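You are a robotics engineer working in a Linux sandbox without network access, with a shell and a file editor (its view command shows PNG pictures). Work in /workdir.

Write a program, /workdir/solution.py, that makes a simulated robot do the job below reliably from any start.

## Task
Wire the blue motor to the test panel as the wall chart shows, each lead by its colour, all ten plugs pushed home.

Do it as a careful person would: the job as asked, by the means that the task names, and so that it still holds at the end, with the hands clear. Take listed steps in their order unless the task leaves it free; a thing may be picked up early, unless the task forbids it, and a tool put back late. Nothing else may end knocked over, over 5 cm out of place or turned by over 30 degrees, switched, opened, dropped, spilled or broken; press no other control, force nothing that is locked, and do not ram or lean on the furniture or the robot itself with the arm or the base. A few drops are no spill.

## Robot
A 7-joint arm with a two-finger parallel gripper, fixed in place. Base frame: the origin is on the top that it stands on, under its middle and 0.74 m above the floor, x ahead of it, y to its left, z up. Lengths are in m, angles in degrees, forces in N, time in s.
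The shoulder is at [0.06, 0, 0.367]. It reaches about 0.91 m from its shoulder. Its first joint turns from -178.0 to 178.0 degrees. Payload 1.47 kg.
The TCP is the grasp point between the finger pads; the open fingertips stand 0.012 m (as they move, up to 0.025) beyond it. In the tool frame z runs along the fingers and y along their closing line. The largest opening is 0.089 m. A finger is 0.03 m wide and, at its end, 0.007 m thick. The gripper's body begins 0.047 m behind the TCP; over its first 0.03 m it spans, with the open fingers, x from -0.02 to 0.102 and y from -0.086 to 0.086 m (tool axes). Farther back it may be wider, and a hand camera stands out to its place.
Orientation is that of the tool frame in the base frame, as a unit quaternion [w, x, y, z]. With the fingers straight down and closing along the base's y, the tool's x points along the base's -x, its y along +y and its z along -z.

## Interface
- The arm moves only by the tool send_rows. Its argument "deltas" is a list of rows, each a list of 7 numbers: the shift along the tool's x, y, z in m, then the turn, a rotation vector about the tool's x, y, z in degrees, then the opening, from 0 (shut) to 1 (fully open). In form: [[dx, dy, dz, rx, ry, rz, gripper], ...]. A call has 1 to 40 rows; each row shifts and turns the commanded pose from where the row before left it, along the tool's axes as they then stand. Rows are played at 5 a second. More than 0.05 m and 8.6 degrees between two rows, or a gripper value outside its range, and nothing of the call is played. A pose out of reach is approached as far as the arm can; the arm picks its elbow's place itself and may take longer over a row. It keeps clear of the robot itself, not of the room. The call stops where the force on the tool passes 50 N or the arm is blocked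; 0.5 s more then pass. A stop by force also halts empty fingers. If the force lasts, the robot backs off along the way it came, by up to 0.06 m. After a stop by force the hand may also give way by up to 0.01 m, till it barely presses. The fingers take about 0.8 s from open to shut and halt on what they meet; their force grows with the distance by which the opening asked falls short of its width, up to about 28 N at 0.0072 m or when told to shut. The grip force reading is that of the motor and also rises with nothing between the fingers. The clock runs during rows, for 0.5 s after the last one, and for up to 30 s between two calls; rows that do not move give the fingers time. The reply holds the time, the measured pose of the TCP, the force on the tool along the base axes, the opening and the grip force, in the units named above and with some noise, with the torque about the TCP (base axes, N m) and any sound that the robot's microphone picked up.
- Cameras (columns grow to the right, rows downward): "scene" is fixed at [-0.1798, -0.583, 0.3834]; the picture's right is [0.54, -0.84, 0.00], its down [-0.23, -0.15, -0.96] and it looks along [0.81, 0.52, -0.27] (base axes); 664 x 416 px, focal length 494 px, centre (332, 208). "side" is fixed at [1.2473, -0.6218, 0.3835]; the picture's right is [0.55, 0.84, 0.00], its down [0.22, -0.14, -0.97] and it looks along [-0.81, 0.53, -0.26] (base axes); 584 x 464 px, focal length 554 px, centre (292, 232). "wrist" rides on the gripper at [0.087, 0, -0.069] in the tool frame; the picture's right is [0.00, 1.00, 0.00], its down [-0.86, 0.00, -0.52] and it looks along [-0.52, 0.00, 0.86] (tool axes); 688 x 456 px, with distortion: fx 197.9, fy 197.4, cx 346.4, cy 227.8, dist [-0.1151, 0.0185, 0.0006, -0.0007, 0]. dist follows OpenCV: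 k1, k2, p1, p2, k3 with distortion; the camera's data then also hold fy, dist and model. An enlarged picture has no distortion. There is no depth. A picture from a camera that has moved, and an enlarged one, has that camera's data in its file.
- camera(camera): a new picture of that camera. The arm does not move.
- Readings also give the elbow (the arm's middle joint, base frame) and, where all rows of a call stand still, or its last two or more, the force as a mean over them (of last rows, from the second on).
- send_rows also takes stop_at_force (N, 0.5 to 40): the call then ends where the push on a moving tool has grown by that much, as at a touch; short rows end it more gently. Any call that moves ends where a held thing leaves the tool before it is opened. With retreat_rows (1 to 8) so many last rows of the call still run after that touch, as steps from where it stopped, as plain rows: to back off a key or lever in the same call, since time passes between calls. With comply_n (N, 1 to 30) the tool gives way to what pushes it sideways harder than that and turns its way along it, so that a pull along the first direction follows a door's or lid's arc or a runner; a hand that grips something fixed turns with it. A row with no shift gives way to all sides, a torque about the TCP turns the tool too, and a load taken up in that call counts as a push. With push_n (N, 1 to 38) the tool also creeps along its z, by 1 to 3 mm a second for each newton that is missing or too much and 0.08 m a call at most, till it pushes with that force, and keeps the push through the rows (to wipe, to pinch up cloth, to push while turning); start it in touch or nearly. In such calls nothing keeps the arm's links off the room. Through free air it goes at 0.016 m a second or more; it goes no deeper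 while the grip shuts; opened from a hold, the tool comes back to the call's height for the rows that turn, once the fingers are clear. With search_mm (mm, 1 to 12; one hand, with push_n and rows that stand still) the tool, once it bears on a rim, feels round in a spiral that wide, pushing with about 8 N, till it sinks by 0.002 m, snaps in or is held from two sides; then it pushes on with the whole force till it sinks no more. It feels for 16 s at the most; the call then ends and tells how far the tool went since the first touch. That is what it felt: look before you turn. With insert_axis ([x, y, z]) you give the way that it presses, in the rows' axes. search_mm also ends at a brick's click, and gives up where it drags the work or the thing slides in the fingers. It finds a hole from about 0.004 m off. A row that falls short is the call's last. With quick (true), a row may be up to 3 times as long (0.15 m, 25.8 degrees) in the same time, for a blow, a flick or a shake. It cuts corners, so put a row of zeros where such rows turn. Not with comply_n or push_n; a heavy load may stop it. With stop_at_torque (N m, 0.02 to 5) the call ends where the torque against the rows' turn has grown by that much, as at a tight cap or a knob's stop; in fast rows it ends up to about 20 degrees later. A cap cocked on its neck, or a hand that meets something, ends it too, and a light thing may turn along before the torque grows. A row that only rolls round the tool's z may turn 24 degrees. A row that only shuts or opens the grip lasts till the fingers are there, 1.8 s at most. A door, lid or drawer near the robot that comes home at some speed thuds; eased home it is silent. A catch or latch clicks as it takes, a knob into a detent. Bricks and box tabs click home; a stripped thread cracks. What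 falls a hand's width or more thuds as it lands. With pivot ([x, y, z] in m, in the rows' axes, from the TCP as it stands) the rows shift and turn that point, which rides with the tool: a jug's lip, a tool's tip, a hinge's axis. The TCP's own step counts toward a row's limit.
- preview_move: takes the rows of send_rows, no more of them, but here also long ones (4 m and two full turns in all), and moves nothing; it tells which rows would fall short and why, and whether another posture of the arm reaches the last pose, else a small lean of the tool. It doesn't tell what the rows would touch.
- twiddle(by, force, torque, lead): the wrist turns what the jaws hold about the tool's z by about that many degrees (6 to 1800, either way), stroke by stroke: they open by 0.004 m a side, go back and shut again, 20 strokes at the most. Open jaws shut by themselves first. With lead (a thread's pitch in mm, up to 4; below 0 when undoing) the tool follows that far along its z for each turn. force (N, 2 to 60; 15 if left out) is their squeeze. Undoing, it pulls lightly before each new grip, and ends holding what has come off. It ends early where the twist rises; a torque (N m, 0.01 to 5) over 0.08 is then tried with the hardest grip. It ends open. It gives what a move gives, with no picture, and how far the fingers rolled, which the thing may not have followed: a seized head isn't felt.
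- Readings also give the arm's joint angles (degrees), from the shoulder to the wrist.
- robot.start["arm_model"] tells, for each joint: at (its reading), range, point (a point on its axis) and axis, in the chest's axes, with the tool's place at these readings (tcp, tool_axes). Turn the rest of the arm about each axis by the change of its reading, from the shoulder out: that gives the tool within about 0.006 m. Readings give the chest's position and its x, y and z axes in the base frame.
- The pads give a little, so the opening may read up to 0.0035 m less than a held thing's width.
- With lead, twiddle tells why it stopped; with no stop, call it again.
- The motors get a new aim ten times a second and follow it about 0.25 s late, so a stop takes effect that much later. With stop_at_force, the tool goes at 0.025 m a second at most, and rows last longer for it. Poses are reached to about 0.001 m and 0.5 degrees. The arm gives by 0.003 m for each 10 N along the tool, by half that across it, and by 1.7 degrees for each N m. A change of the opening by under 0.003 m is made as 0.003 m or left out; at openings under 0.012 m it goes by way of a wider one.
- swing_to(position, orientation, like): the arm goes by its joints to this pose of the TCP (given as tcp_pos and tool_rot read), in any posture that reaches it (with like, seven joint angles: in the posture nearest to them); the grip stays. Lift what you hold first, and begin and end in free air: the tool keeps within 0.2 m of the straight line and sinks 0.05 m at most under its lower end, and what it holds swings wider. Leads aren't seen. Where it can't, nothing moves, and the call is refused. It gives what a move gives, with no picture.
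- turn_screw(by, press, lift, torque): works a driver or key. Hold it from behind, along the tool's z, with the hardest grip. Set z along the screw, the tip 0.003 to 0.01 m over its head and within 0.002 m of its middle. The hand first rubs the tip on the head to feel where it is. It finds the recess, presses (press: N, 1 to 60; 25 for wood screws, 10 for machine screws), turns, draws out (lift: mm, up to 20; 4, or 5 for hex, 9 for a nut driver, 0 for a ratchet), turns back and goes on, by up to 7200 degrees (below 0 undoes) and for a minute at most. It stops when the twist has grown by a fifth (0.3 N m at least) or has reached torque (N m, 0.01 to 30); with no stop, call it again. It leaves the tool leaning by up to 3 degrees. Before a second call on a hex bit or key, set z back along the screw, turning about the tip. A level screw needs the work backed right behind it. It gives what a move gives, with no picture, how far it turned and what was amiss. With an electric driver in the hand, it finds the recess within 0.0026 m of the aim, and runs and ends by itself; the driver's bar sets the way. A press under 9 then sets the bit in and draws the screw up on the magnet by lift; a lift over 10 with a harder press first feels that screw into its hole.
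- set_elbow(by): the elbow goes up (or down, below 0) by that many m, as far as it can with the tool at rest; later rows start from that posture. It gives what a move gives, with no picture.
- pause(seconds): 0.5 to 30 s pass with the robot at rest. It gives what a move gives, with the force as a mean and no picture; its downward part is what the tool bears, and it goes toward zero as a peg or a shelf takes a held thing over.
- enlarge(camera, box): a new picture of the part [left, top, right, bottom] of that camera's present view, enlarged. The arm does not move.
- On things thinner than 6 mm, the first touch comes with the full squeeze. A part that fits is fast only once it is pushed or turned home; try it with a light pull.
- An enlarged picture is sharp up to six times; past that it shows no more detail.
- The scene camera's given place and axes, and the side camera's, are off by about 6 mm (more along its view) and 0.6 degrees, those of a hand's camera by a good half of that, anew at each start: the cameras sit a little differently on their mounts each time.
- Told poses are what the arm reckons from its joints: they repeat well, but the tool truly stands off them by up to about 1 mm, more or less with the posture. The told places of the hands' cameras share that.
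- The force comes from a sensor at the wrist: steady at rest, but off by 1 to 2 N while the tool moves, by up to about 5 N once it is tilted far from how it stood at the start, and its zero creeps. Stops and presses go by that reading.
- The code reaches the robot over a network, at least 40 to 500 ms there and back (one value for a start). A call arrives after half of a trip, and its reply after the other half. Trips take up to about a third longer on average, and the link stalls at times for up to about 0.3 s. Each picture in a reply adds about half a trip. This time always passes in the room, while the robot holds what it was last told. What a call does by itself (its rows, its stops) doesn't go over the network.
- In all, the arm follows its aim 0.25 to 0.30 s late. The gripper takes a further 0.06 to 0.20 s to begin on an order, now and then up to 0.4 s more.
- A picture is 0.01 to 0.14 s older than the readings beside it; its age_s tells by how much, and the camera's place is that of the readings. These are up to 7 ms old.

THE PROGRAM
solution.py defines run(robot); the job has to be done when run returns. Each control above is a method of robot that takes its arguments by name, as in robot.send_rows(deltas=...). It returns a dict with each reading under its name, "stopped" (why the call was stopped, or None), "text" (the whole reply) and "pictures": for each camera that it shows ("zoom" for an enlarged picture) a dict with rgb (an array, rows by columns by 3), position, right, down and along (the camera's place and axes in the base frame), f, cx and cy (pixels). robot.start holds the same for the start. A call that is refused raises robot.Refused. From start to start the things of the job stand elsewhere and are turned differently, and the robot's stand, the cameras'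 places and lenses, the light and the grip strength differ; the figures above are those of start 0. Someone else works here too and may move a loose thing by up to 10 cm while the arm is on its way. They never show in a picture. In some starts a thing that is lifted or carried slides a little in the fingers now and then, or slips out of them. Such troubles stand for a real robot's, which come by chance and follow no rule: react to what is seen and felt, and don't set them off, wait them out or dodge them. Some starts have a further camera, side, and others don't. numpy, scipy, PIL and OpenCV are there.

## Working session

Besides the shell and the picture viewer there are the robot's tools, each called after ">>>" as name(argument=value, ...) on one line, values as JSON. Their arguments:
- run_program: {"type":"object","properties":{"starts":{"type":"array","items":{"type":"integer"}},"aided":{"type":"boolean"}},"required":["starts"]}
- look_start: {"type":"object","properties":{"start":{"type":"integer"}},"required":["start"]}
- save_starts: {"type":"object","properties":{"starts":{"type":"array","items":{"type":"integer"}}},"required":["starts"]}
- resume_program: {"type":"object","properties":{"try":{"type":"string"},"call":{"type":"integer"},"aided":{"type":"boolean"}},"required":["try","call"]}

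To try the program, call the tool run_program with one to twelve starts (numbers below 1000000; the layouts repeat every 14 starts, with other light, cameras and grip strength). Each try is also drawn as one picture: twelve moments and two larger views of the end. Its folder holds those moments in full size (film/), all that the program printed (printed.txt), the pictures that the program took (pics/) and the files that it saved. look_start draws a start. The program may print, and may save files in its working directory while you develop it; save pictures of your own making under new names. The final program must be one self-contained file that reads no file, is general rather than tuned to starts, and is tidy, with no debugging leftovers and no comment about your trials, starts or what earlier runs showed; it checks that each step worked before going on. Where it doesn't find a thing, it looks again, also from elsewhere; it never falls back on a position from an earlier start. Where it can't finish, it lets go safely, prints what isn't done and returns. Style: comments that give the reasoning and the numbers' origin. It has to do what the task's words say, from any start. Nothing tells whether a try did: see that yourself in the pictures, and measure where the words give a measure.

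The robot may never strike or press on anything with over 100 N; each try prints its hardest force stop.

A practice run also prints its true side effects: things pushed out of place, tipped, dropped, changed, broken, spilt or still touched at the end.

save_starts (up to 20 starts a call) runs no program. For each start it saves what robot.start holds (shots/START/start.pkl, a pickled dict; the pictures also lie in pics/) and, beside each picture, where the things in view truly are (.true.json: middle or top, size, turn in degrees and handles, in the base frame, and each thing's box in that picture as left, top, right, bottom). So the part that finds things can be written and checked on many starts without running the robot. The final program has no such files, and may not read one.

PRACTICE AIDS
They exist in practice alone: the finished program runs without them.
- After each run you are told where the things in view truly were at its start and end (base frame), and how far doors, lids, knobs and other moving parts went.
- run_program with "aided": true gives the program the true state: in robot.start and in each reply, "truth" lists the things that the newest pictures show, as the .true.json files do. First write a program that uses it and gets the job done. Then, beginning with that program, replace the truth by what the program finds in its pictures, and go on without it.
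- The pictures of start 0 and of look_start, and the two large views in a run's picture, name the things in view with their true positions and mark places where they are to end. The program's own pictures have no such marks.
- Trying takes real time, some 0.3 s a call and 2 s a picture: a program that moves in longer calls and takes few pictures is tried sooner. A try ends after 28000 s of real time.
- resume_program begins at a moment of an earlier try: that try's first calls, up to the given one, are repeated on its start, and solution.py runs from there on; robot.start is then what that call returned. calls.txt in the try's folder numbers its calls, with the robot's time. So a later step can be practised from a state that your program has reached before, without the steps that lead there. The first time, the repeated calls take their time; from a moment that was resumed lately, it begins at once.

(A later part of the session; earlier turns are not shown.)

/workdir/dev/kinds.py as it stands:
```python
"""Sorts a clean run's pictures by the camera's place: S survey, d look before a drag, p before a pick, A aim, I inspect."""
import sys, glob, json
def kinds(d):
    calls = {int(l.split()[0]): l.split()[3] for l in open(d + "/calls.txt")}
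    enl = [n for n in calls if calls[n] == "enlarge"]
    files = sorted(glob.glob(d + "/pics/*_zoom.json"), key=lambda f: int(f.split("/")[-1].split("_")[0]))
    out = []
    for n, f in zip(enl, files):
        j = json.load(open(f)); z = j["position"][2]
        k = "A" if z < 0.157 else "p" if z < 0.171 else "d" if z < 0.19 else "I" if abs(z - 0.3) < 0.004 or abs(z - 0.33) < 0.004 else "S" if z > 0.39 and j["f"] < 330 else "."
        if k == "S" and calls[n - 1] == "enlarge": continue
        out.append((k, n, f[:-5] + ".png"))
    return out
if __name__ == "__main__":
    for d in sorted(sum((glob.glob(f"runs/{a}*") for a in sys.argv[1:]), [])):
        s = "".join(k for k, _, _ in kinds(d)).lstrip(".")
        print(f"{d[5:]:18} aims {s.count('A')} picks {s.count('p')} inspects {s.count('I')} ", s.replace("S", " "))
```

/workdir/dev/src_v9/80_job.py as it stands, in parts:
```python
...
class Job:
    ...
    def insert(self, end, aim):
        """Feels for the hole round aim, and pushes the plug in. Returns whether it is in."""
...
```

View /workdir/v/a.png

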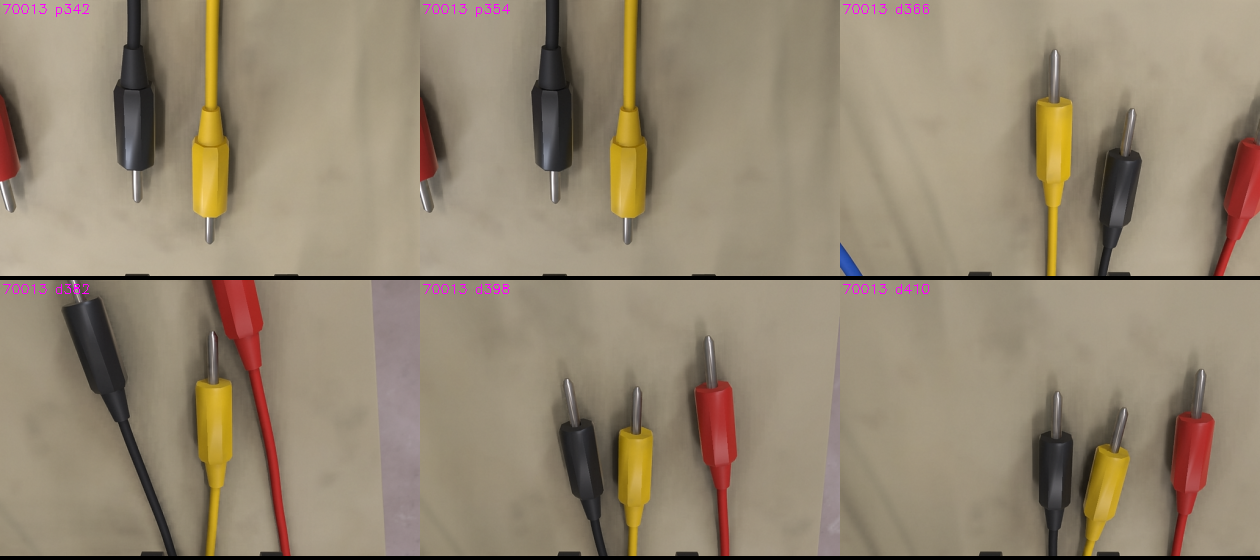

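>>> resume_program(try="027_start70013", call=413)

```text
start 70013: the program ran to its end; ended at 743 s after 0 calls; force stops 0; side effects: hk yellow lead b is still touched; picture: runs/029_start70013/film.png
truly, at the start (base frame, m): red test lead middle [0.46, 0.181, 0.003]; red plug middle [0.292, 0.019, 0.006], turned -95.0 degrees; red plug middle [0.628, 0.342, 0.006], turned -76.0 degrees; black test lead middle [0.422, 0.207, 0.003]; black plug middle [0.258, 0.041, 0.006], turned -71.0 degrees; black plug middle [0.587, 0.372, 0.006], turned -83.0 degrees; yellow test lead middle [0.461, 0.299, 0.003]; yellow plug middle [0.31, 0.121, 0.006], turned -68.0 degrees; yellow plug middle [0.612, 0.476, 0.006], turned -102.0 degrees; blue test lead middle [0.359, 0.253, 0.003]; blue plug middle [0.201, 0.082, 0.006], turned -134.0 degrees; blue plug middle [0.517, 0.425, 0.006], turned -73.0 degrees; green test lead middle [0.412, 0.346, 0.003]; green plug middle [0.254, 0.174, 0.006], turned -100.0 degrees; green plug middle [0.568, 0.518, 0.006], turned -63.0 degrees
truly, at the end (base frame, m): red test lead middle [0.461, 0.18, 0.003]; red plug middle [0.292, 0.019, 0.007], turned -47.0 degrees; red plug middle [0.628, 0.342, 0.007], turned -44.0 degrees; black test lead middle [0.422, 0.207, 0.003]; black plug middle [0.258, 0.041, 0.007], turned -45.0 degrees; black plug middle [0.585, 0.374, 0.007], turned -46.0 degrees; yellow test lead middle [0.407, 0.229, 0.017]; yellow plug middle [0.22, 0.221, 0.062], turned -135.0 degrees; yellow plug middle [0.596, 0.354, 0.007], turned -55.0 degrees; blue test lead middle [0.43, 0.323, 0.051]; blue plug middle [0.294, 0.291, 0.062], turned 44.0 degrees; blue plug middle [0.501,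 0.494, 0.062], turned -133.0 degrees; green test lead middle [0.419, 0.269, 0.046]; green plug middle [0.245, 0.244, 0.062], turned 78.0 degrees; rewound blue motor middle [0.382, 0.51, 0.07], turned 48.0 degrees; grey test panel middle [0.209, 0.331, 0.07], turned 44.0 degrees
stopped in row 4: the force on the tool changed by as much as was asked; the commanded pose now lies on the row's line, as far along as the tool got [0.5858, 0.3752, 0.0354] [-0.2, 0.3, 0.7] 0.0189
```

```bash
cd /workdir && python3 - <<'EOF'
import sys, json; sys.path.insert(0,'/workdir/dev')
from kinds import kinds
d="/workdir/runs/027_start70013"
t={int(l.split()[0]):float(l.split()[1]) for l in open(d+"/calls.txt")}
K=[k for k in kinds(d) if k[0]!="."]
for (k,n,f),(k2,n2,_) in zip(K,K[1:]):
    if k in "A": print(k,n,' '.join(f"{t[i]-t[i-1]:.1f}" for i in range(n+1,n2)))
for (k,n,f),(k2,n2,_) in zip(K,K[1:]):
    if k in "S": print(k,n,' '.join(f"{t[i]-t[i-1]:.1f}" for i in range(n+2,n2)),end=' | ')
EOF
```

```text
A 92 1.1 2.0 1.1 1.0 1.0 1.0 1.0 1.1 1.0 1.0 0.8 2.0 6.9 1.7
A 208 1.0 0.8 2.0 1.0 1.0 1.1 1.0 1.0 1.0 1.0 1.1 0.8 1.6 6.8 1.4
A 240 1.0 2.0 1.0 1.1 1.0 1.0 1.0 1.1 1.0 1.0 0.8 1.7 6.8 1.5
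A 287 1.0 0.8 0.9 0.8 2.0 1.0 1.0 1.0 1.1 1.0 1.0 1.1 1.0 0.8 1.6 6.8 2.0
A 322 0.9 2.1 1.0 1.0 1.0 1.0 1.1 1.0 1.0 1.0 0.8 1.7 6.8 1.9
A 449 1.0 0.8 0.8 0.9 2.0 1.0 1.0 1.1 1.0 1.0 1.0 1.0 1.0 1.1 1.0 1.0 1.0 1.0 1.0 1.1 0.8 1.6 6.8 1.4
A 490 1.0 2.0 1.0 1.0 1.0 1.1 1.0 1.0 1.1 1.0 1.0 0.8 1.7 6.8 1.4
A 521 1.0 0.8 0.8 0.8 2.1 1.0 1.0 1.0 1.0 1.1 1.0 1.0 1.0 1.2 0.8 1.0 6.9 1.5
A 556 1.0 0.8 0.8 0.8 2.1 1.0 1.0 1.1 1.0 1.0 1.0 1.0 1.0 1.8 7.0 1.7
A 588 1.0 0.8 2.0 1.1 1.0 1.0 1.0 1.1 1.0 1.0 1.0 1.0 1.1 1.0 1.0 1.0 1.1 1.0 0.8 1.0 6.8 1.9
S 21 3.9 2.6 1.4 | S 39 3.3 1.7 3.0 1.5 | S 58 3.0 1.5 3.2 1.6 | S 77 4.0 2.7 1.4 | S 107 2.7 2.9 1.4 | S 124 2.4 3.3 1.4 | S 142 2.9 1.6 1.4 | S 158 3.8 2.5 2.3 | S 176 3.6 2.6 1.6 | S 193 2.4 1.5 1.5 | S 224 3.9 2.5 1.4 | S 255 2.5 2.5 1.6 | S 272 2.5 2.2 1.5 | S 305 2.0 1.8 2.9 1.4 | S 337 2.6 2.4 1.6 | S 349 2.0 2.4 1.6 | S 361 2.3 2.7 1.6 | S 377 2.8 2.5 1.4 | S 393 2.2 2.6 1.6 | S 405 3.4 2.6 1.6 | S 417 2.2 2.5 1.5 | S 434 2.4 2.4 1.4 | S 474 2.4 1.9 3.0 1.4 | S 506 1.9 2.5 1.4 | S 540 2.5 1.8 3.0 1.5 | S 573 2.4 2.4 1.6 | 
```

>>> resume_program(try="027_start70013", call=400)

```text
start 70013: the program ran to its end; ended at 716 s after 0 calls; force stops 0; side effects: none; picture: runs/030_start70013/film.png
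truly, at the start (base frame, m): red test lead middle [0.46, 0.181, 0.003]; red plug middle [0.292, 0.019, 0.006], turned -95.0 degrees; red plug middle [0.628, 0.342, 0.006], turned -76.0 degrees; black test lead middle [0.422, 0.207, 0.003]; black plug middle [0.258, 0.041, 0.006], turned -71.0 degrees; black plug middle [0.587, 0.372, 0.006], turned -83.0 degrees; yellow test lead middle [0.461, 0.299, 0.003]; yellow plug middle [0.31, 0.121, 0.006], turned -68.0 degrees; yellow plug middle [0.612, 0.476, 0.006], turned -102.0 degrees; blue test lead middle [0.359, 0.253, 0.003]; blue plug middle [0.201, 0.082, 0.006], turned -134.0 degrees; blue plug middle [0.517, 0.425, 0.006], turned -73.0 degrees; green test lead middle [0.412, 0.346, 0.003]; green plug middle [0.254, 0.174, 0.006], turned -100.0 degrees; green plug middle [0.568, 0.518, 0.006], turned -63.0 degrees
truly, at the end (base frame, m): red test lead middle [0.461, 0.18, 0.003]; red plug middle [0.292, 0.019, 0.007], turned -47.0 degrees; red plug middle [0.628, 0.342, 0.007], turned -44.0 degrees; black test lead middle [0.422, 0.207, 0.003]; black plug middle [0.258, 0.041, 0.007], turned -45.0 degrees; black plug middle [0.585, 0.374, 0.007], turned 138.0 degrees; yellow test lead middle [0.407, 0.229, 0.017]; yellow plug middle [0.22, 0.221, 0.062], turned -46.0 degrees; yellow plug middle [0.595, 0.355, 0.007], turned -53.0 degrees; blue test lead middle [0.43, 0.323, 0.051]; blue plug middle [0.294, 0.291, 0.062], turned 44.0 degrees; blue plug middle [0.501, 0.494, 0.062], turned -133.0 degrees; green test lead middle [0.419, 0.269, 0.046]; green plug middle [0.245, 0.244, 0.062], turned 79.0 degrees; green plug middle [0.41, 0.394, 0.062], turned 48.0 degrees; rewound blue motor middle [0.382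, 0.51, 0.07], turned 48.0 degrees
stopped in row 8: the force on the tool changed by as much as was asked; the commanded pose now lies on the row's line, as far along as the tool got [0.5958, 0.354, 0.0373] [0.1, 0.2, 0.4] 0.0189
```

```bash
cd /workdir && cat solution.py && cmp dev/solution_v9.py runs/027_start70013/solution.py && echo "v9 backup = the file that ran in 027"
```

```text
def run(robot):
    print(robot.start.get("stopped"), robot.start.get("tcp_pos"), robot.start.get("force"), robot.start.get("finger_gap"))
v9 backup = the file that ran in 027
```

>>> resume_program(try="027_start70013", call=281)

```text
start 70013: the program ran to its end; ended at 507 s after 0 calls; force stops 0; side effects: none; picture: runs/031_start70013/film.png
truly, at the start (base frame, m): red test lead middle [0.46, 0.181, 0.003]; red plug middle [0.292, 0.019, 0.006], turned -95.0 degrees; red plug middle [0.628, 0.342, 0.006], turned -76.0 degrees; black test lead middle [0.422, 0.207, 0.003]; black plug middle [0.258, 0.041, 0.006], turned -71.0 degrees; black plug middle [0.587, 0.372, 0.006], turned -83.0 degrees; yellow test lead middle [0.461, 0.299, 0.003]; yellow plug middle [0.31, 0.121, 0.006], turned -68.0 degrees; yellow plug middle [0.612, 0.476, 0.006], turned -102.0 degrees; blue test lead middle [0.359, 0.253, 0.003]; blue plug middle [0.201, 0.082, 0.006], turned -134.0 degrees; blue plug middle [0.517, 0.425, 0.006], turned -73.0 degrees; green test lead middle [0.412, 0.346, 0.003]; green plug middle [0.254, 0.174, 0.006], turned -100.0 degrees; green plug middle [0.568, 0.518, 0.006], turned -63.0 degrees
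truly, at the end (base frame, m): red test lead middle [0.461, 0.18, 0.003]; red plug middle [0.292, 0.019, 0.007], turned -47.0 degrees; red plug middle [0.628, 0.342, 0.007], turned -44.0 degrees; black test lead middle [0.422, 0.207, 0.003]; black plug middle [0.258, 0.041, 0.007], turned -46.0 degrees; black plug middle [0.587, 0.372, 0.007], turned -44.0 degrees; yellow test lead middle [0.482, 0.262, 0.007]; yellow plug middle [0.31, 0.119, 0.007], turned -39.0 degrees; yellow plug middle [0.604, 0.43, 0.008], turned 81.0 degrees; blue test lead middle [0.41, 0.244, 0.023]; blue plug middle [0.294, 0.291, 0.062], turned 43.0 degrees; blue plug middle [0.536, 0.389, 0.007], turned 152.0 degrees; green test lead middle [0.405, 0.242, 0.028]; green plug middle [0.245, 0.244, 0.062], turned 110.0 degrees; green plug middle [0.41, 0.394, 0.062], turned 47.0 degrees; rewound blue motor middle [0.382, 0.51, 0.07], turned 48.0 degrees
None [0.5315, 0.3779, 0.0285] [-0.2, 0.5, -0.3] 0.0239
```

>>> resume_program(try="027_start70013", call=613)

```text
start 70013: the program ran to its end; ended at 1067 s after 0 calls; force stops 1, the hardest at 50 N; side effects: none; picture: runs/032_start70013/film.png
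truly, at the start (base frame, m): red test lead middle [0.46, 0.181, 0.003]; red plug middle [0.292, 0.019, 0.006], turned -95.0 degrees; red plug middle [0.628, 0.342, 0.006], turned -76.0 degrees; black test lead middle [0.422, 0.207, 0.003]; black plug middle [0.258, 0.041, 0.006], turned -71.0 degrees; black plug middle [0.587, 0.372, 0.006], turned -83.0 degrees; yellow test lead middle [0.461, 0.299, 0.003]; yellow plug middle [0.31, 0.121, 0.006], turned -68.0 degrees; yellow plug middle [0.612, 0.476, 0.006], turned -102.0 degrees; blue test lead middle [0.359, 0.253, 0.003]; blue plug middle [0.201, 0.082, 0.006], turned -134.0 degrees; blue plug middle [0.517, 0.425, 0.006], turned -73.0 degrees; green test lead middle [0.412, 0.346, 0.003]; green plug middle [0.254, 0.174, 0.006], turned -100.0 degrees; green plug middle [0.568, 0.518, 0.006], turned -63.0 degrees
truly, at the end (base frame, m): red test lead middle [0.434, 0.278, 0.037]; red plug middle [0.269, 0.268, 0.062], turned 153.0 degrees; red plug middle [0.455, 0.444, 0.062], turned 48.0 degrees; black test lead middle [0.468, 0.309, 0.033]; black plug middle [0.318, 0.315, 0.062], turned 136.0 degrees; black plug middle [0.478, 0.469, 0.062], turned 48.0 degrees; yellow test lead middle [0.396, 0.251, 0.038]; yellow plug middle [0.22, 0.221, 0.062], turned 78.0 degrees; yellow plug middle [0.433, 0.419, 0.062], turned 47.0 degrees; blue test lead middle [0.43, 0.324, 0.045]; blue plug middle [0.294, 0.291, 0.062], turned 44.0 degrees; blue plug middle [0.501, 0.494, 0.062], turned -133.0 degrees; green test lead middle [0.416, 0.272, 0.031]; green plug middle [0.245, 0.244, 0.062], turned 65.0 degrees; green plug middle [0.41, 0.394, 0.062], turned 47.0 degrees; rewound blue motor middle [0.382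, 0.51, 0.07], turned 48.0 degrees
None [0.3911, 0.5035, 0.2314] [0.1, -0.3, 0.4] 0.0208
```

```bash
cd /workdir && cat solution.py && echo ---- && ls runs | tail -12 && echo ---- && cmp dev/solution_v9.py runs/027_start70013/solution.py && echo same; sed -n 408,435p runs/027_start70013/calls.txt
```

```text
def run(robot):
    print(robot.start.get("stopped"), robot.start.get("tcp_pos"), robot.start.get("force"), robot.start.get("finger_gap"))
----
027_start70003
027_start70005
027_start70009
027_start70011
027_start70013
027_start840005
027_start840013
028_start70013
029_start70013
030_start70013
031_start70013
032_start70013
----
same
408 735.9 s swing_to
409 737.5 s send_rows
410 737.6 s enlarge
411 739.0 s send_rows
412 741.3 s send_rows
413 742.6 s send_rows
414 744.0 s send_rows
415 752.7 s send_rows
416 755.6 s swing_to
417 755.7 s enlarge
418 755.8 s enlarge
419 758.0 s send_rows
420 760.5 s swing_to
421 762.0 s send_rows
422 762.1 s enlarge
423 763.5 s send_rows
424 766.5 s send_rows
425 767.8 s send_rows
426 768.6 s send_rows
427 769.8 s send_rows
428 772.2 s send_rows
429 773.7 s send_rows
430 774.9 s send_rows
431 783.7 s send_rows
432 785.2 s swing_to
433 788.1 s swing_to
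434 788.1 s enlarge
435 788.2 s enlarge
```

>>> resume_program(try="027_start70013", call=425)

```text
start 70013: the program ran to its end; ended at 768 s after 0 calls; force stops 0; side effects: hk black lead b is still touched; picture: runs/033_start70013/film.png
truly, at the start (base frame, m): red test lead middle [0.46, 0.181, 0.003]; red plug middle [0.292, 0.019, 0.006], turned -95.0 degrees; red plug middle [0.628, 0.342, 0.006], turned -76.0 degrees; black test lead middle [0.422, 0.207, 0.003]; black plug middle [0.258, 0.041, 0.006], turned -71.0 degrees; black plug middle [0.587, 0.372, 0.006], turned -83.0 degrees; yellow test lead middle [0.461, 0.299, 0.003]; yellow plug middle [0.31, 0.121, 0.006], turned -68.0 degrees; yellow plug middle [0.612, 0.476, 0.006], turned -102.0 degrees; blue test lead middle [0.359, 0.253, 0.003]; blue plug middle [0.201, 0.082, 0.006], turned -134.0 degrees; blue plug middle [0.517, 0.425, 0.006], turned -73.0 degrees; green test lead middle [0.412, 0.346, 0.003]; green plug middle [0.254, 0.174, 0.006], turned -100.0 degrees; green plug middle [0.568, 0.518, 0.006], turned -63.0 degrees
truly, at the end (base frame, m): red test lead middle [0.461, 0.18, 0.003]; red plug middle [0.292, 0.019, 0.007], turned -47.0 degrees; red plug middle [0.628, 0.342, 0.007], turned -44.0 degrees; black test lead middle [0.422, 0.207, 0.003]; black plug middle [0.258, 0.041, 0.007], turned -46.0 degrees; black plug middle [0.584, 0.375, 0.007], turned 135.0 degrees; yellow test lead middle [0.407, 0.229, 0.017]; yellow plug middle [0.22, 0.221, 0.062], turned 161.0 degrees; yellow plug middle [0.596, 0.354, 0.007], turned -53.0 degrees; blue test lead middle [0.43, 0.323, 0.051]; blue plug middle [0.294, 0.291, 0.062], turned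 44.0 degrees; blue plug middle [0.501, 0.494, 0.062], turned -133.0 degrees; green test lead middle [0.419, 0.269, 0.046]; green plug middle [0.245, 0.244, 0.062], turned 77.0 degrees; rewound blue motor middle [0.382, 0.51, 0.07], turned 48.0 degrees; grey test panel middle [0.209, 0.331, 0.07], turned 44.0 degrees
stopped in row 2: the force on the tool changed by as much as was asked; the commanded pose now lies on the row's line, as far along as the tool got [0.6079, 0.3617, 0.031] [0.4, 0.1, 0.8] 0.0177
```

```bash
cd /workdir && cat runs/027_start70013/printed.txt | cut -c1-220 | tail -60; echo; sed -n 425,620p runs/027_start70013/calls.txt | awk '{printf "%s:%s:%s ", $1,$2,substr($4,1,5)} END{print ""}'
```

```text
All ten plugs are home.

425:767.8:send_ 426:768.6:send_ 427:769.8:send_ 428:772.2:send_ 429:773.7:send_ 430:774.9:send_ 431:783.7:send_ 432:785.2:swing 433:788.1:swing 434:788.1:enlar 435:788.2:enlar 436:790.6:send_ 437:793.0:swing 438:794.4:send_ 439:794.5:enlar 440:795.8:send_ 441:798.4:send_ 442:799.3:send_ 443:800.1:send_ 444:801.3:send_ 445:805.5:send_ 446:810.0:send_ 447:811.8:send_ 448:813.7:send_ 449:813.8:enlar 450:814.8:send_ 451:815.6:send_ 452:816.4:send_ 453:817.3:send_ 454:819.3:send_ 455:820.3:send_ 456:821.3:send_ 457:822.4:send_ 458:823.4:send_ 459:824.4:send_ 460:825.4:send_ 461:826.4:send_ 462:827.4:send_ 463:828.5:send_ 464:829.5:send_ 465:830.5:send_ 466:831.5:send_ 467:832.5:send_ 468:833.5:send_ 469:834.6:send_ 470:835.4:send_ 471:837.0:send_ 472:843.8:send_ 473:845.2:swing 474:845.3:enlar 475:845.4:enlar 476:847.8:send_ 477:849.7:swing 478:852.7:swing 479:854.1:send_ 480:854.2:enlar 481:855.5:send_ 482:858.1:send_ 483:858.9:send_ 484:859.7:send_ 485:860.9:send_ 486:865.1:send_ 487:875.2:send_ 488:877.0:send_ 489:878.9:send_ 490:879.0:enlar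 491:880.0:send_ 492:882.0:send_ 493:883.0:send_ 494:884.0:send_ 495:885.0:send_ 496:886.1:send_ 497:887.1:send_ 498:888.1:send_ 499:889.2:send_ 500:890.2:send_ 501:891.2:send_ 502:892.0:send_ 503:893.7:send_ 504:900.5:send_ 505:901.9:swing 506:902.0:enlar 507:902.1:enlar 508:904.0:send_ 509:906.5:swing 510:907.9:send_ 511:908.0:enlar 512:909.2:send_ 513:911.8:send_ 514:912.6:send_ 515:913.5:send_ 516:914.8:send_ 517:918.9:send_ 518:922.6:send_ 519:924.5:send_ 520:926.4:send_ 521:926.5:enlar 522:927.5:send_ 523:928.3:send_ 524:929.1:send_ 525:929.9:send_ 526:932.0:send_ 527:933.0:send_ 528:934.0:send_ 529:935.0:send_ 530:936.0:send_ 531:937.1:send_ 532:938.1:send_ 533:939.1:send_ 534:940.1:send_ 535:941.3:send_ 536:942.1:send_ 537:943.1:send_ 538:950.0:send_ 539:951.5:swing 540:951.6:enlar 541:951.7:enlar 542:954.2:send_ 543:956.0:swing 544:959.0:swing 545:960.5:send_ 546:960.5:enlar 547:961.8:send_ 548:964.4:send_ 549:965.2:send_ 550:966.0:send_ 551:967.2:send_ 552:971.4:send_ 553:979.5:send_ 554:981.4:send_ 555:983.3:send_ 556:983.4:enlar 557:984.4:send_ 558:985.2:send_ 559:986.0:send_ 560:986.8:send_ 561:988.9:send_ 562:989.9:send_ 563:990.9:send_ 564:992.0:send_ 565:993.0:send_ 566:994.0:send_ 567:995.0:send_ 568:996.0:send_ 569:997.0:send_ 570:998.8:send_ 571:1005.8:send_ 572:1007.5:swing 573:1007.6:enlar 574:1007.7:enlar 575:1010.1:send_ 576:1012.5:swing 577:1014.1:send_ 578:1014.2:enlar 579:1015.4:send_ 580:1018.2:send_ 581:1019.0:send_ 582:1019.8:send_ 583:1021.0:send_ 584:1025.1:send_ 585:1031.0:send_ 586:1032.8:send_ 587:1034.7:send_ 588:1034.8:enlar 589:1035.8:send_ 590:1036.6:send_ 591:1038.6:send_ 592:1039.7:send_ 593:1040.7:send_ 594:1041.7:send_ 595:1042.7:send_ 596:1043.8:send_ 597:1044.8:send_ 598:1045.8:send_ 599:1046.8:send_ 600:1047.8:send_ 601:1048.9:send_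 602:1049.9:send_ 603:1050.9:send_ 604:1051.9:send_ 605:1053.0:send_ 606:1054.0:send_ 607:1054.8:send_ 608:1055.8:send_ 609:1062.6:send_ 610:1064.5:swing 611:1064.6:enlar 612:1066.8:swing 613:1066.8:enlar 
```

>>> resume_program(try="027_start70013", call=520)

```text
start 70013: the program ran to its end; ended at 926 s after 0 calls; force stops 1, the hardest at 50 N; side effects: hk black lead b is still touched; hk blue lead is still touched; picture: runs/034_start70013/film.png
truly, at the start (base frame, m): red test lead middle [0.46, 0.181, 0.003]; red plug middle [0.292, 0.019, 0.006], turned -95.0 degrees; red plug middle [0.628, 0.342, 0.006], turned -76.0 degrees; black test lead middle [0.422, 0.207, 0.003]; black plug middle [0.258, 0.041, 0.006], turned -71.0 degrees; black plug middle [0.587, 0.372, 0.006], turned -83.0 degrees; yellow test lead middle [0.461, 0.299, 0.003]; yellow plug middle [0.31, 0.121, 0.006], turned -68.0 degrees; yellow plug middle [0.612, 0.476, 0.006], turned -102.0 degrees; blue test lead middle [0.359, 0.253, 0.003]; blue plug middle [0.201, 0.082, 0.006], turned -134.0 degrees; blue plug middle [0.517, 0.425, 0.006], turned -73.0 degrees; green test lead middle [0.412, 0.346, 0.003]; green plug middle [0.254, 0.174, 0.006], turned -100.0 degrees; green plug middle [0.568, 0.518, 0.006], turned -63.0 degrees
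truly, at the end (base frame, m): red test lead middle [0.461, 0.18, 0.003]; red plug middle [0.292, 0.019, 0.007], turned -47.0 degrees; red plug middle [0.628, 0.342, 0.007], turned -44.0 degrees; black test lead middle [0.477, 0.297, 0.034]; black plug middle [0.318, 0.315, 0.062], turned -137.0 degrees; black plug middle [0.499, 0.45, 0.061], turned 47.0 degrees; yellow test lead middle [0.397, 0.25, 0.041]; yellow plug middle [0.22, 0.221, 0.062], turned 100.0 degrees; yellow plug middle [0.433, 0.419, 0.062], turned 47.0 degrees; blue test lead middle [0.43, 0.323, 0.047]; blue plug middle [0.294, 0.291, 0.062], turned 44.0 degrees; blue plug middle [0.501, 0.494, 0.062], turned -133.0 degrees; green test lead middle [0.417, 0.271, 0.036]; green plug middle [0.245, 0.244, 0.062], turned 71.0 degrees; green plug middle [0.41, 0.394, 0.062], turned 47.0 degrees; rewound blue motor middle [0.382, 0.51, 0.07], turned 48.0 degrees
None [0.5105, 0.4405, 0.0832] [0.1, -0.1, 0.5] 0.0133
```

>>> resume_program(try="027_start70013", call=472)

```text
start 70013: the program ran to its end; ended at 844 s after 0 calls; force stops 1, the hardest at 50 N; side effects: none; picture: runs/035_start70013/film.png
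truly, at the start (base frame, m): red test lead middle [0.46, 0.181, 0.003]; red plug middle [0.292, 0.019, 0.006], turned -95.0 degrees; red plug middle [0.628, 0.342, 0.006], turned -76.0 degrees; black test lead middle [0.422, 0.207, 0.003]; black plug middle [0.258, 0.041, 0.006], turned -71.0 degrees; black plug middle [0.587, 0.372, 0.006], turned -83.0 degrees; yellow test lead middle [0.461, 0.299, 0.003]; yellow plug middle [0.31, 0.121, 0.006], turned -68.0 degrees; yellow plug middle [0.612, 0.476, 0.006], turned -102.0 degrees; blue test lead middle [0.359, 0.253, 0.003]; blue plug middle [0.201, 0.082, 0.006], turned -134.0 degrees; blue plug middle [0.517, 0.425, 0.006], turned -73.0 degrees; green test lead middle [0.412, 0.346, 0.003]; green plug middle [0.254, 0.174, 0.006], turned -100.0 degrees; green plug middle [0.568, 0.518, 0.006], turned -63.0 degrees
truly, at the end (base frame, m): red test lead middle [0.461, 0.18, 0.003]; red plug middle [0.292, 0.019, 0.007], turned -47.0 degrees; red plug middle [0.628, 0.342, 0.007], turned -44.0 degrees; black test lead middle [0.422, 0.207, 0.003]; black plug middle [0.258, 0.041, 0.007], turned -46.0 degrees; black plug middle [0.584, 0.375, 0.007], turned -45.0 degrees; yellow test lead middle [0.397, 0.249, 0.044]; yellow plug middle [0.22, 0.221, 0.062], turned 131.0 degrees; yellow plug middle [0.433, 0.419, 0.062], turned 48.0 degrees; blue test lead middle [0.43, 0.323, 0.048]; blue plug middle [0.294, 0.291, 0.062], turned 44.0 degrees; blue plug middle [0.501, 0.494, 0.062], turned -133.0 degrees; green test lead middle [0.418, 0.271, 0.038]; green plug middle [0.245, 0.244, 0.062], turned 75.0 degrees; green plug middle [0.41, 0.394, 0.062], turned 47.0 degrees; rewound blue motor middle [0.382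, 0.51, 0.07], turned 48.0 degrees
None [0.4401, 0.4123, 0.2399] [0.3, -0.2, 0.0] 0.0208
```

```bash
cd /workdir && wc -l dev/solution_v9.py && grep -n "^def \|^class \|    def " dev/solution_v9.py
```

```text
2157 dev/solution_v9.py
44:class Trouble(Exception):
48:def wrap(angle):
52:def heading(yaw):
56:def yaw_of(vector):
60:def at_height(point, z):
64:def unit(vectors):
68:def turn(rotation_vector):
72:def tool_axes(yaw, lean, bank=0.0):
84:class Picture:
87:    def __init__(self, data, mount=None):
101:    def project(self, points):
115:    def rays(self, pixels):
122:    def on_plane(self, pixels, point, normal):
128:    def at_level(self, pixels, z):
131:    def sample(self, points):
140:    def outline(self, corners):
155:def grid(origin, first, second, first_range, second_range, step):
162:def box_corners(ranges):
166:def disc(diameter):
171:def largest_part(mask):
176:def parts_over(mask, area):
181:def log_colour(rgb, floor=10):
187:def warmth(logs):
195:class Bench:
202:    def inward(self):
206:    def along(self):
209:    def point(self, along, inward, z):
213:def find_bench(picture):
260:def tip_reach(gap):
265:def hand_boxes(gap):
283:class Pose:
292:    def axes(self):
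296:    def roll(self):
300:    def shifted(self, shift):
303:    def at_height(self, z):
306:    def turned(self, swing, pivot):
311:    def rolled_near(self, roll=0.0):
315:    def towards(self, other, part):
318:    def steps_to(self, other, length, angle):
325:def path_through(poses, length, angle):
329:class Kinematics:
336:    def __init__(self, start, position, axes):
344:    def forward(self, joints):
355:    def posture(self, pose):
365:    def _solve(self, pose, swivel):
380:class Arm:
383:    def __init__(self, robot):
398:    def position(self):
402:    def axes(self):
407:    def joints(self):
411:    def force(self):
415:    def load(self):
420:    def gap(self):
423:    def _send(self, rows, **options):
428:    def move(self, *poses, step=0.04, guard=None):
448:    def _start_afresh(self, path):
450:        def remoteness(pose):
459:    def relax(self, preload):
464:    def settle(self, pose, tolerance, step=0.01, guard=None):
476:    def swing(self, pose):
495:    def travel(self, pose):
505:    def grip(self, gap):
509:    def pose_for_camera(self, place, yaw, lean):
512:    def look(self, points):
533:class Device:
542:    def inward(self):
546:    def along(self):
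549:    def socket(self, index):
553:    def sockets(self):
557:    def label_plate(self):
561:    def boxes(self):
569:    def from_local(self, points):
572:    def to_local(self, points):
576:def dark_ellipses(picture):
597:def find_devices(picture):
611:def find_ring(picture, socket, device, reach=0.007):
650:def ring_pixels(picture, device):
656:def calibrate(devices, sightings):
659:    def fitted(x):
662:    def misfits(x):
670:    def weighed(x):
681:def blueness(picture, device):
688:def lettering(picture, device, beside=0.0, over=0.0):
696:def lettering_likeness(picture, device):
705:def find_again(picture, device):
707:    def moved(along, inward, turned):
725:def on_paper(colours, reach):
732:def glyph(colours):
753:def socket_labels(picture, device):
760:def ink_colour(part):
770:def chart_rows(picture, bench):
813:def match_labels(wanted, labels):
824:def read_chart(picture, bench, devices, labels):
844:class Plug:
851:    def point(self, ahead):
855:def plug_silhouette(ahead, aside, slant):
866:def lead_colours(contrast, step):
882:class LeadMap:
886:    def __init__(self, pictures, solids, origin, yaw, ranges, step):
925:    def _ground(self, colours, seen):
948:    def _tidy(self, mask):
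958:    def pixels(self, points):
961:    def read(self, layer, points):
968:    def plugs(self):
973:    def pins(self):
981:    def covered_by(self, colours):
987:    def _find_plugs(self, colour):
999:    def proudness(self, colour, socket, yaw):
1007:    def _evidence(self, colour):
1014:    def _fit(self, colour, evidence, centre):
1021:    def _match(self, plug, yaw, evidence, step, reach):
1041:    def width_free(self, colour, point, yaw, span, own):
1051:    def cable(self, colour, start):
1075:def resampled(line):
1096:def touch_height(lean, gap=0.024):
1101:def gripping(point, yaw, lean):
1107:def pin_in_hand(lean):
1114:def hand_points(gap):
1121:class End:
1134:    def socket(self):
1138:    def outlet(self):
1143:    def roll(self):
1146:    def facing(self, held, depth, lean, bank):
1151:    def __str__(self):
1155:class Room:
1158:    def __init__(self, kinematics, devices):
1162:    def outlines(self):
1168:    def distance(self, points, plugged=()):
1182:    def clearance(self, pose, gap, plugged=()):
1185:    def allows(self, pose, gap):
1189:    def allows_descent(self, pose, gap):
1194:    def allows_path(self, poses, gap, load=np.zeros((0, 3))):
1199:    def bank(self, end, held, depths, lean, plugged):
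1209:    def is_open(self, end, row):
1214:    def route(self, grip, end, plugged):
1238:class Lead:
1246:    def loose(self):
1249:    def other(self, end):
1252:    def tries_near(self, point, reach):
1256:    def loop(self):
1268:class Pick:
1278:class Drag:
1289:def width_for_fingers(view, colour, point, yaw, thickness):
1299:def plan_pick(room, view, end, plug, plugged, long_way=False):
1317:def trailing(line, shifts):
1333:def passing_distance(line, index, shifts, points):
1341:class Forecast:
1349:    def as_seen(cls, end):
1355:    def trailed(self, line, shifts):
1363:    def drawn_in(self, end):
1371:class Planner:
1379:    def __init__(self, room, view, leads):
1388:    def find_ends(self, lead):
1412:    def is_in_socket(self, plug, end):
1418:    def remoteness(self, lead):
1423:    def distance_from(self, leads, points):
1432:    def others(self, lead):
1435:    def beside_loops(self, lead, plugs):
1445:    def hindrance(self, lead, end, plugs):
1449:        def risk(margin):
1470:    def outlook(self, lead, plugs):
1478:    def picks(self, lead, long_way=False):
1490:    def plug_holds(self, lead, plug):
1507:    def holds(self, lead, end):
1522:    def rakes(self, lead, point, yaw, radius, back):
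1531:    def drags(self, lead, end, back, hold, to_clear):
1587:    def best_drag(self, lead, to_clear=None):
1608:    def drag_within(self, lead, price, to_clear=None):
1615:    def neighbours(self, lead):
1623:    def step_for(self, lead):
1640:    def rank(self, lead):
1645:    def would_be_buried(self, lead):
1649:    def next_step(self):
1675:class Job:
1676:    def __init__(self, robot):
1686:    def ends(self):
1690:    def plugged(self):
1694:    def holds_plug(self):
1699:    def view_from(self, place, yaw, lean):
1710:    def locate_bench(self):
1725:    def overlook(self, along=0.0, inward=-0.04, lean=10 * DEG, height=0.40):
1729:    def search_devices(self):
1745:    def study(self, device):
1766:    def locate_devices(self):
1781:    def relocate(self, device):
1792:    def read_wiring(self, labels):
1806:    def survey(self, along=0.0):
1819:    def fine_map(self, origin, yaw, ranges):
1824:    def close_look(self, grip, point):
1830:    def inspect(self, device, height):
1839:    def rise(self):
1850:    def let_go(self, gap=RELEASE_GAP):
1858:    def touch_down(self, grip, gap, leeway=0.0026):
1877:    def shut_on(self, thinnest, thickest):
1882:    def rake(self, drag):
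1892:    def drag(self, drag):
1922:    def pick(self, pick):
1948:    def aim_at(self, end, ready):
1958:    def insert(self, end, aim):
1985:    def plug_in(self, pick):
2006:    def push(self, end, slack, at_most, at_least=-np.inf):
2031:    def press_home(self, end, proud):
2055:    def make_room(self, device):
2081:    def secure(self, device):
2099:    def carry_out(self, step):
2114:    def wire(self):
2141:def run(robot):
```

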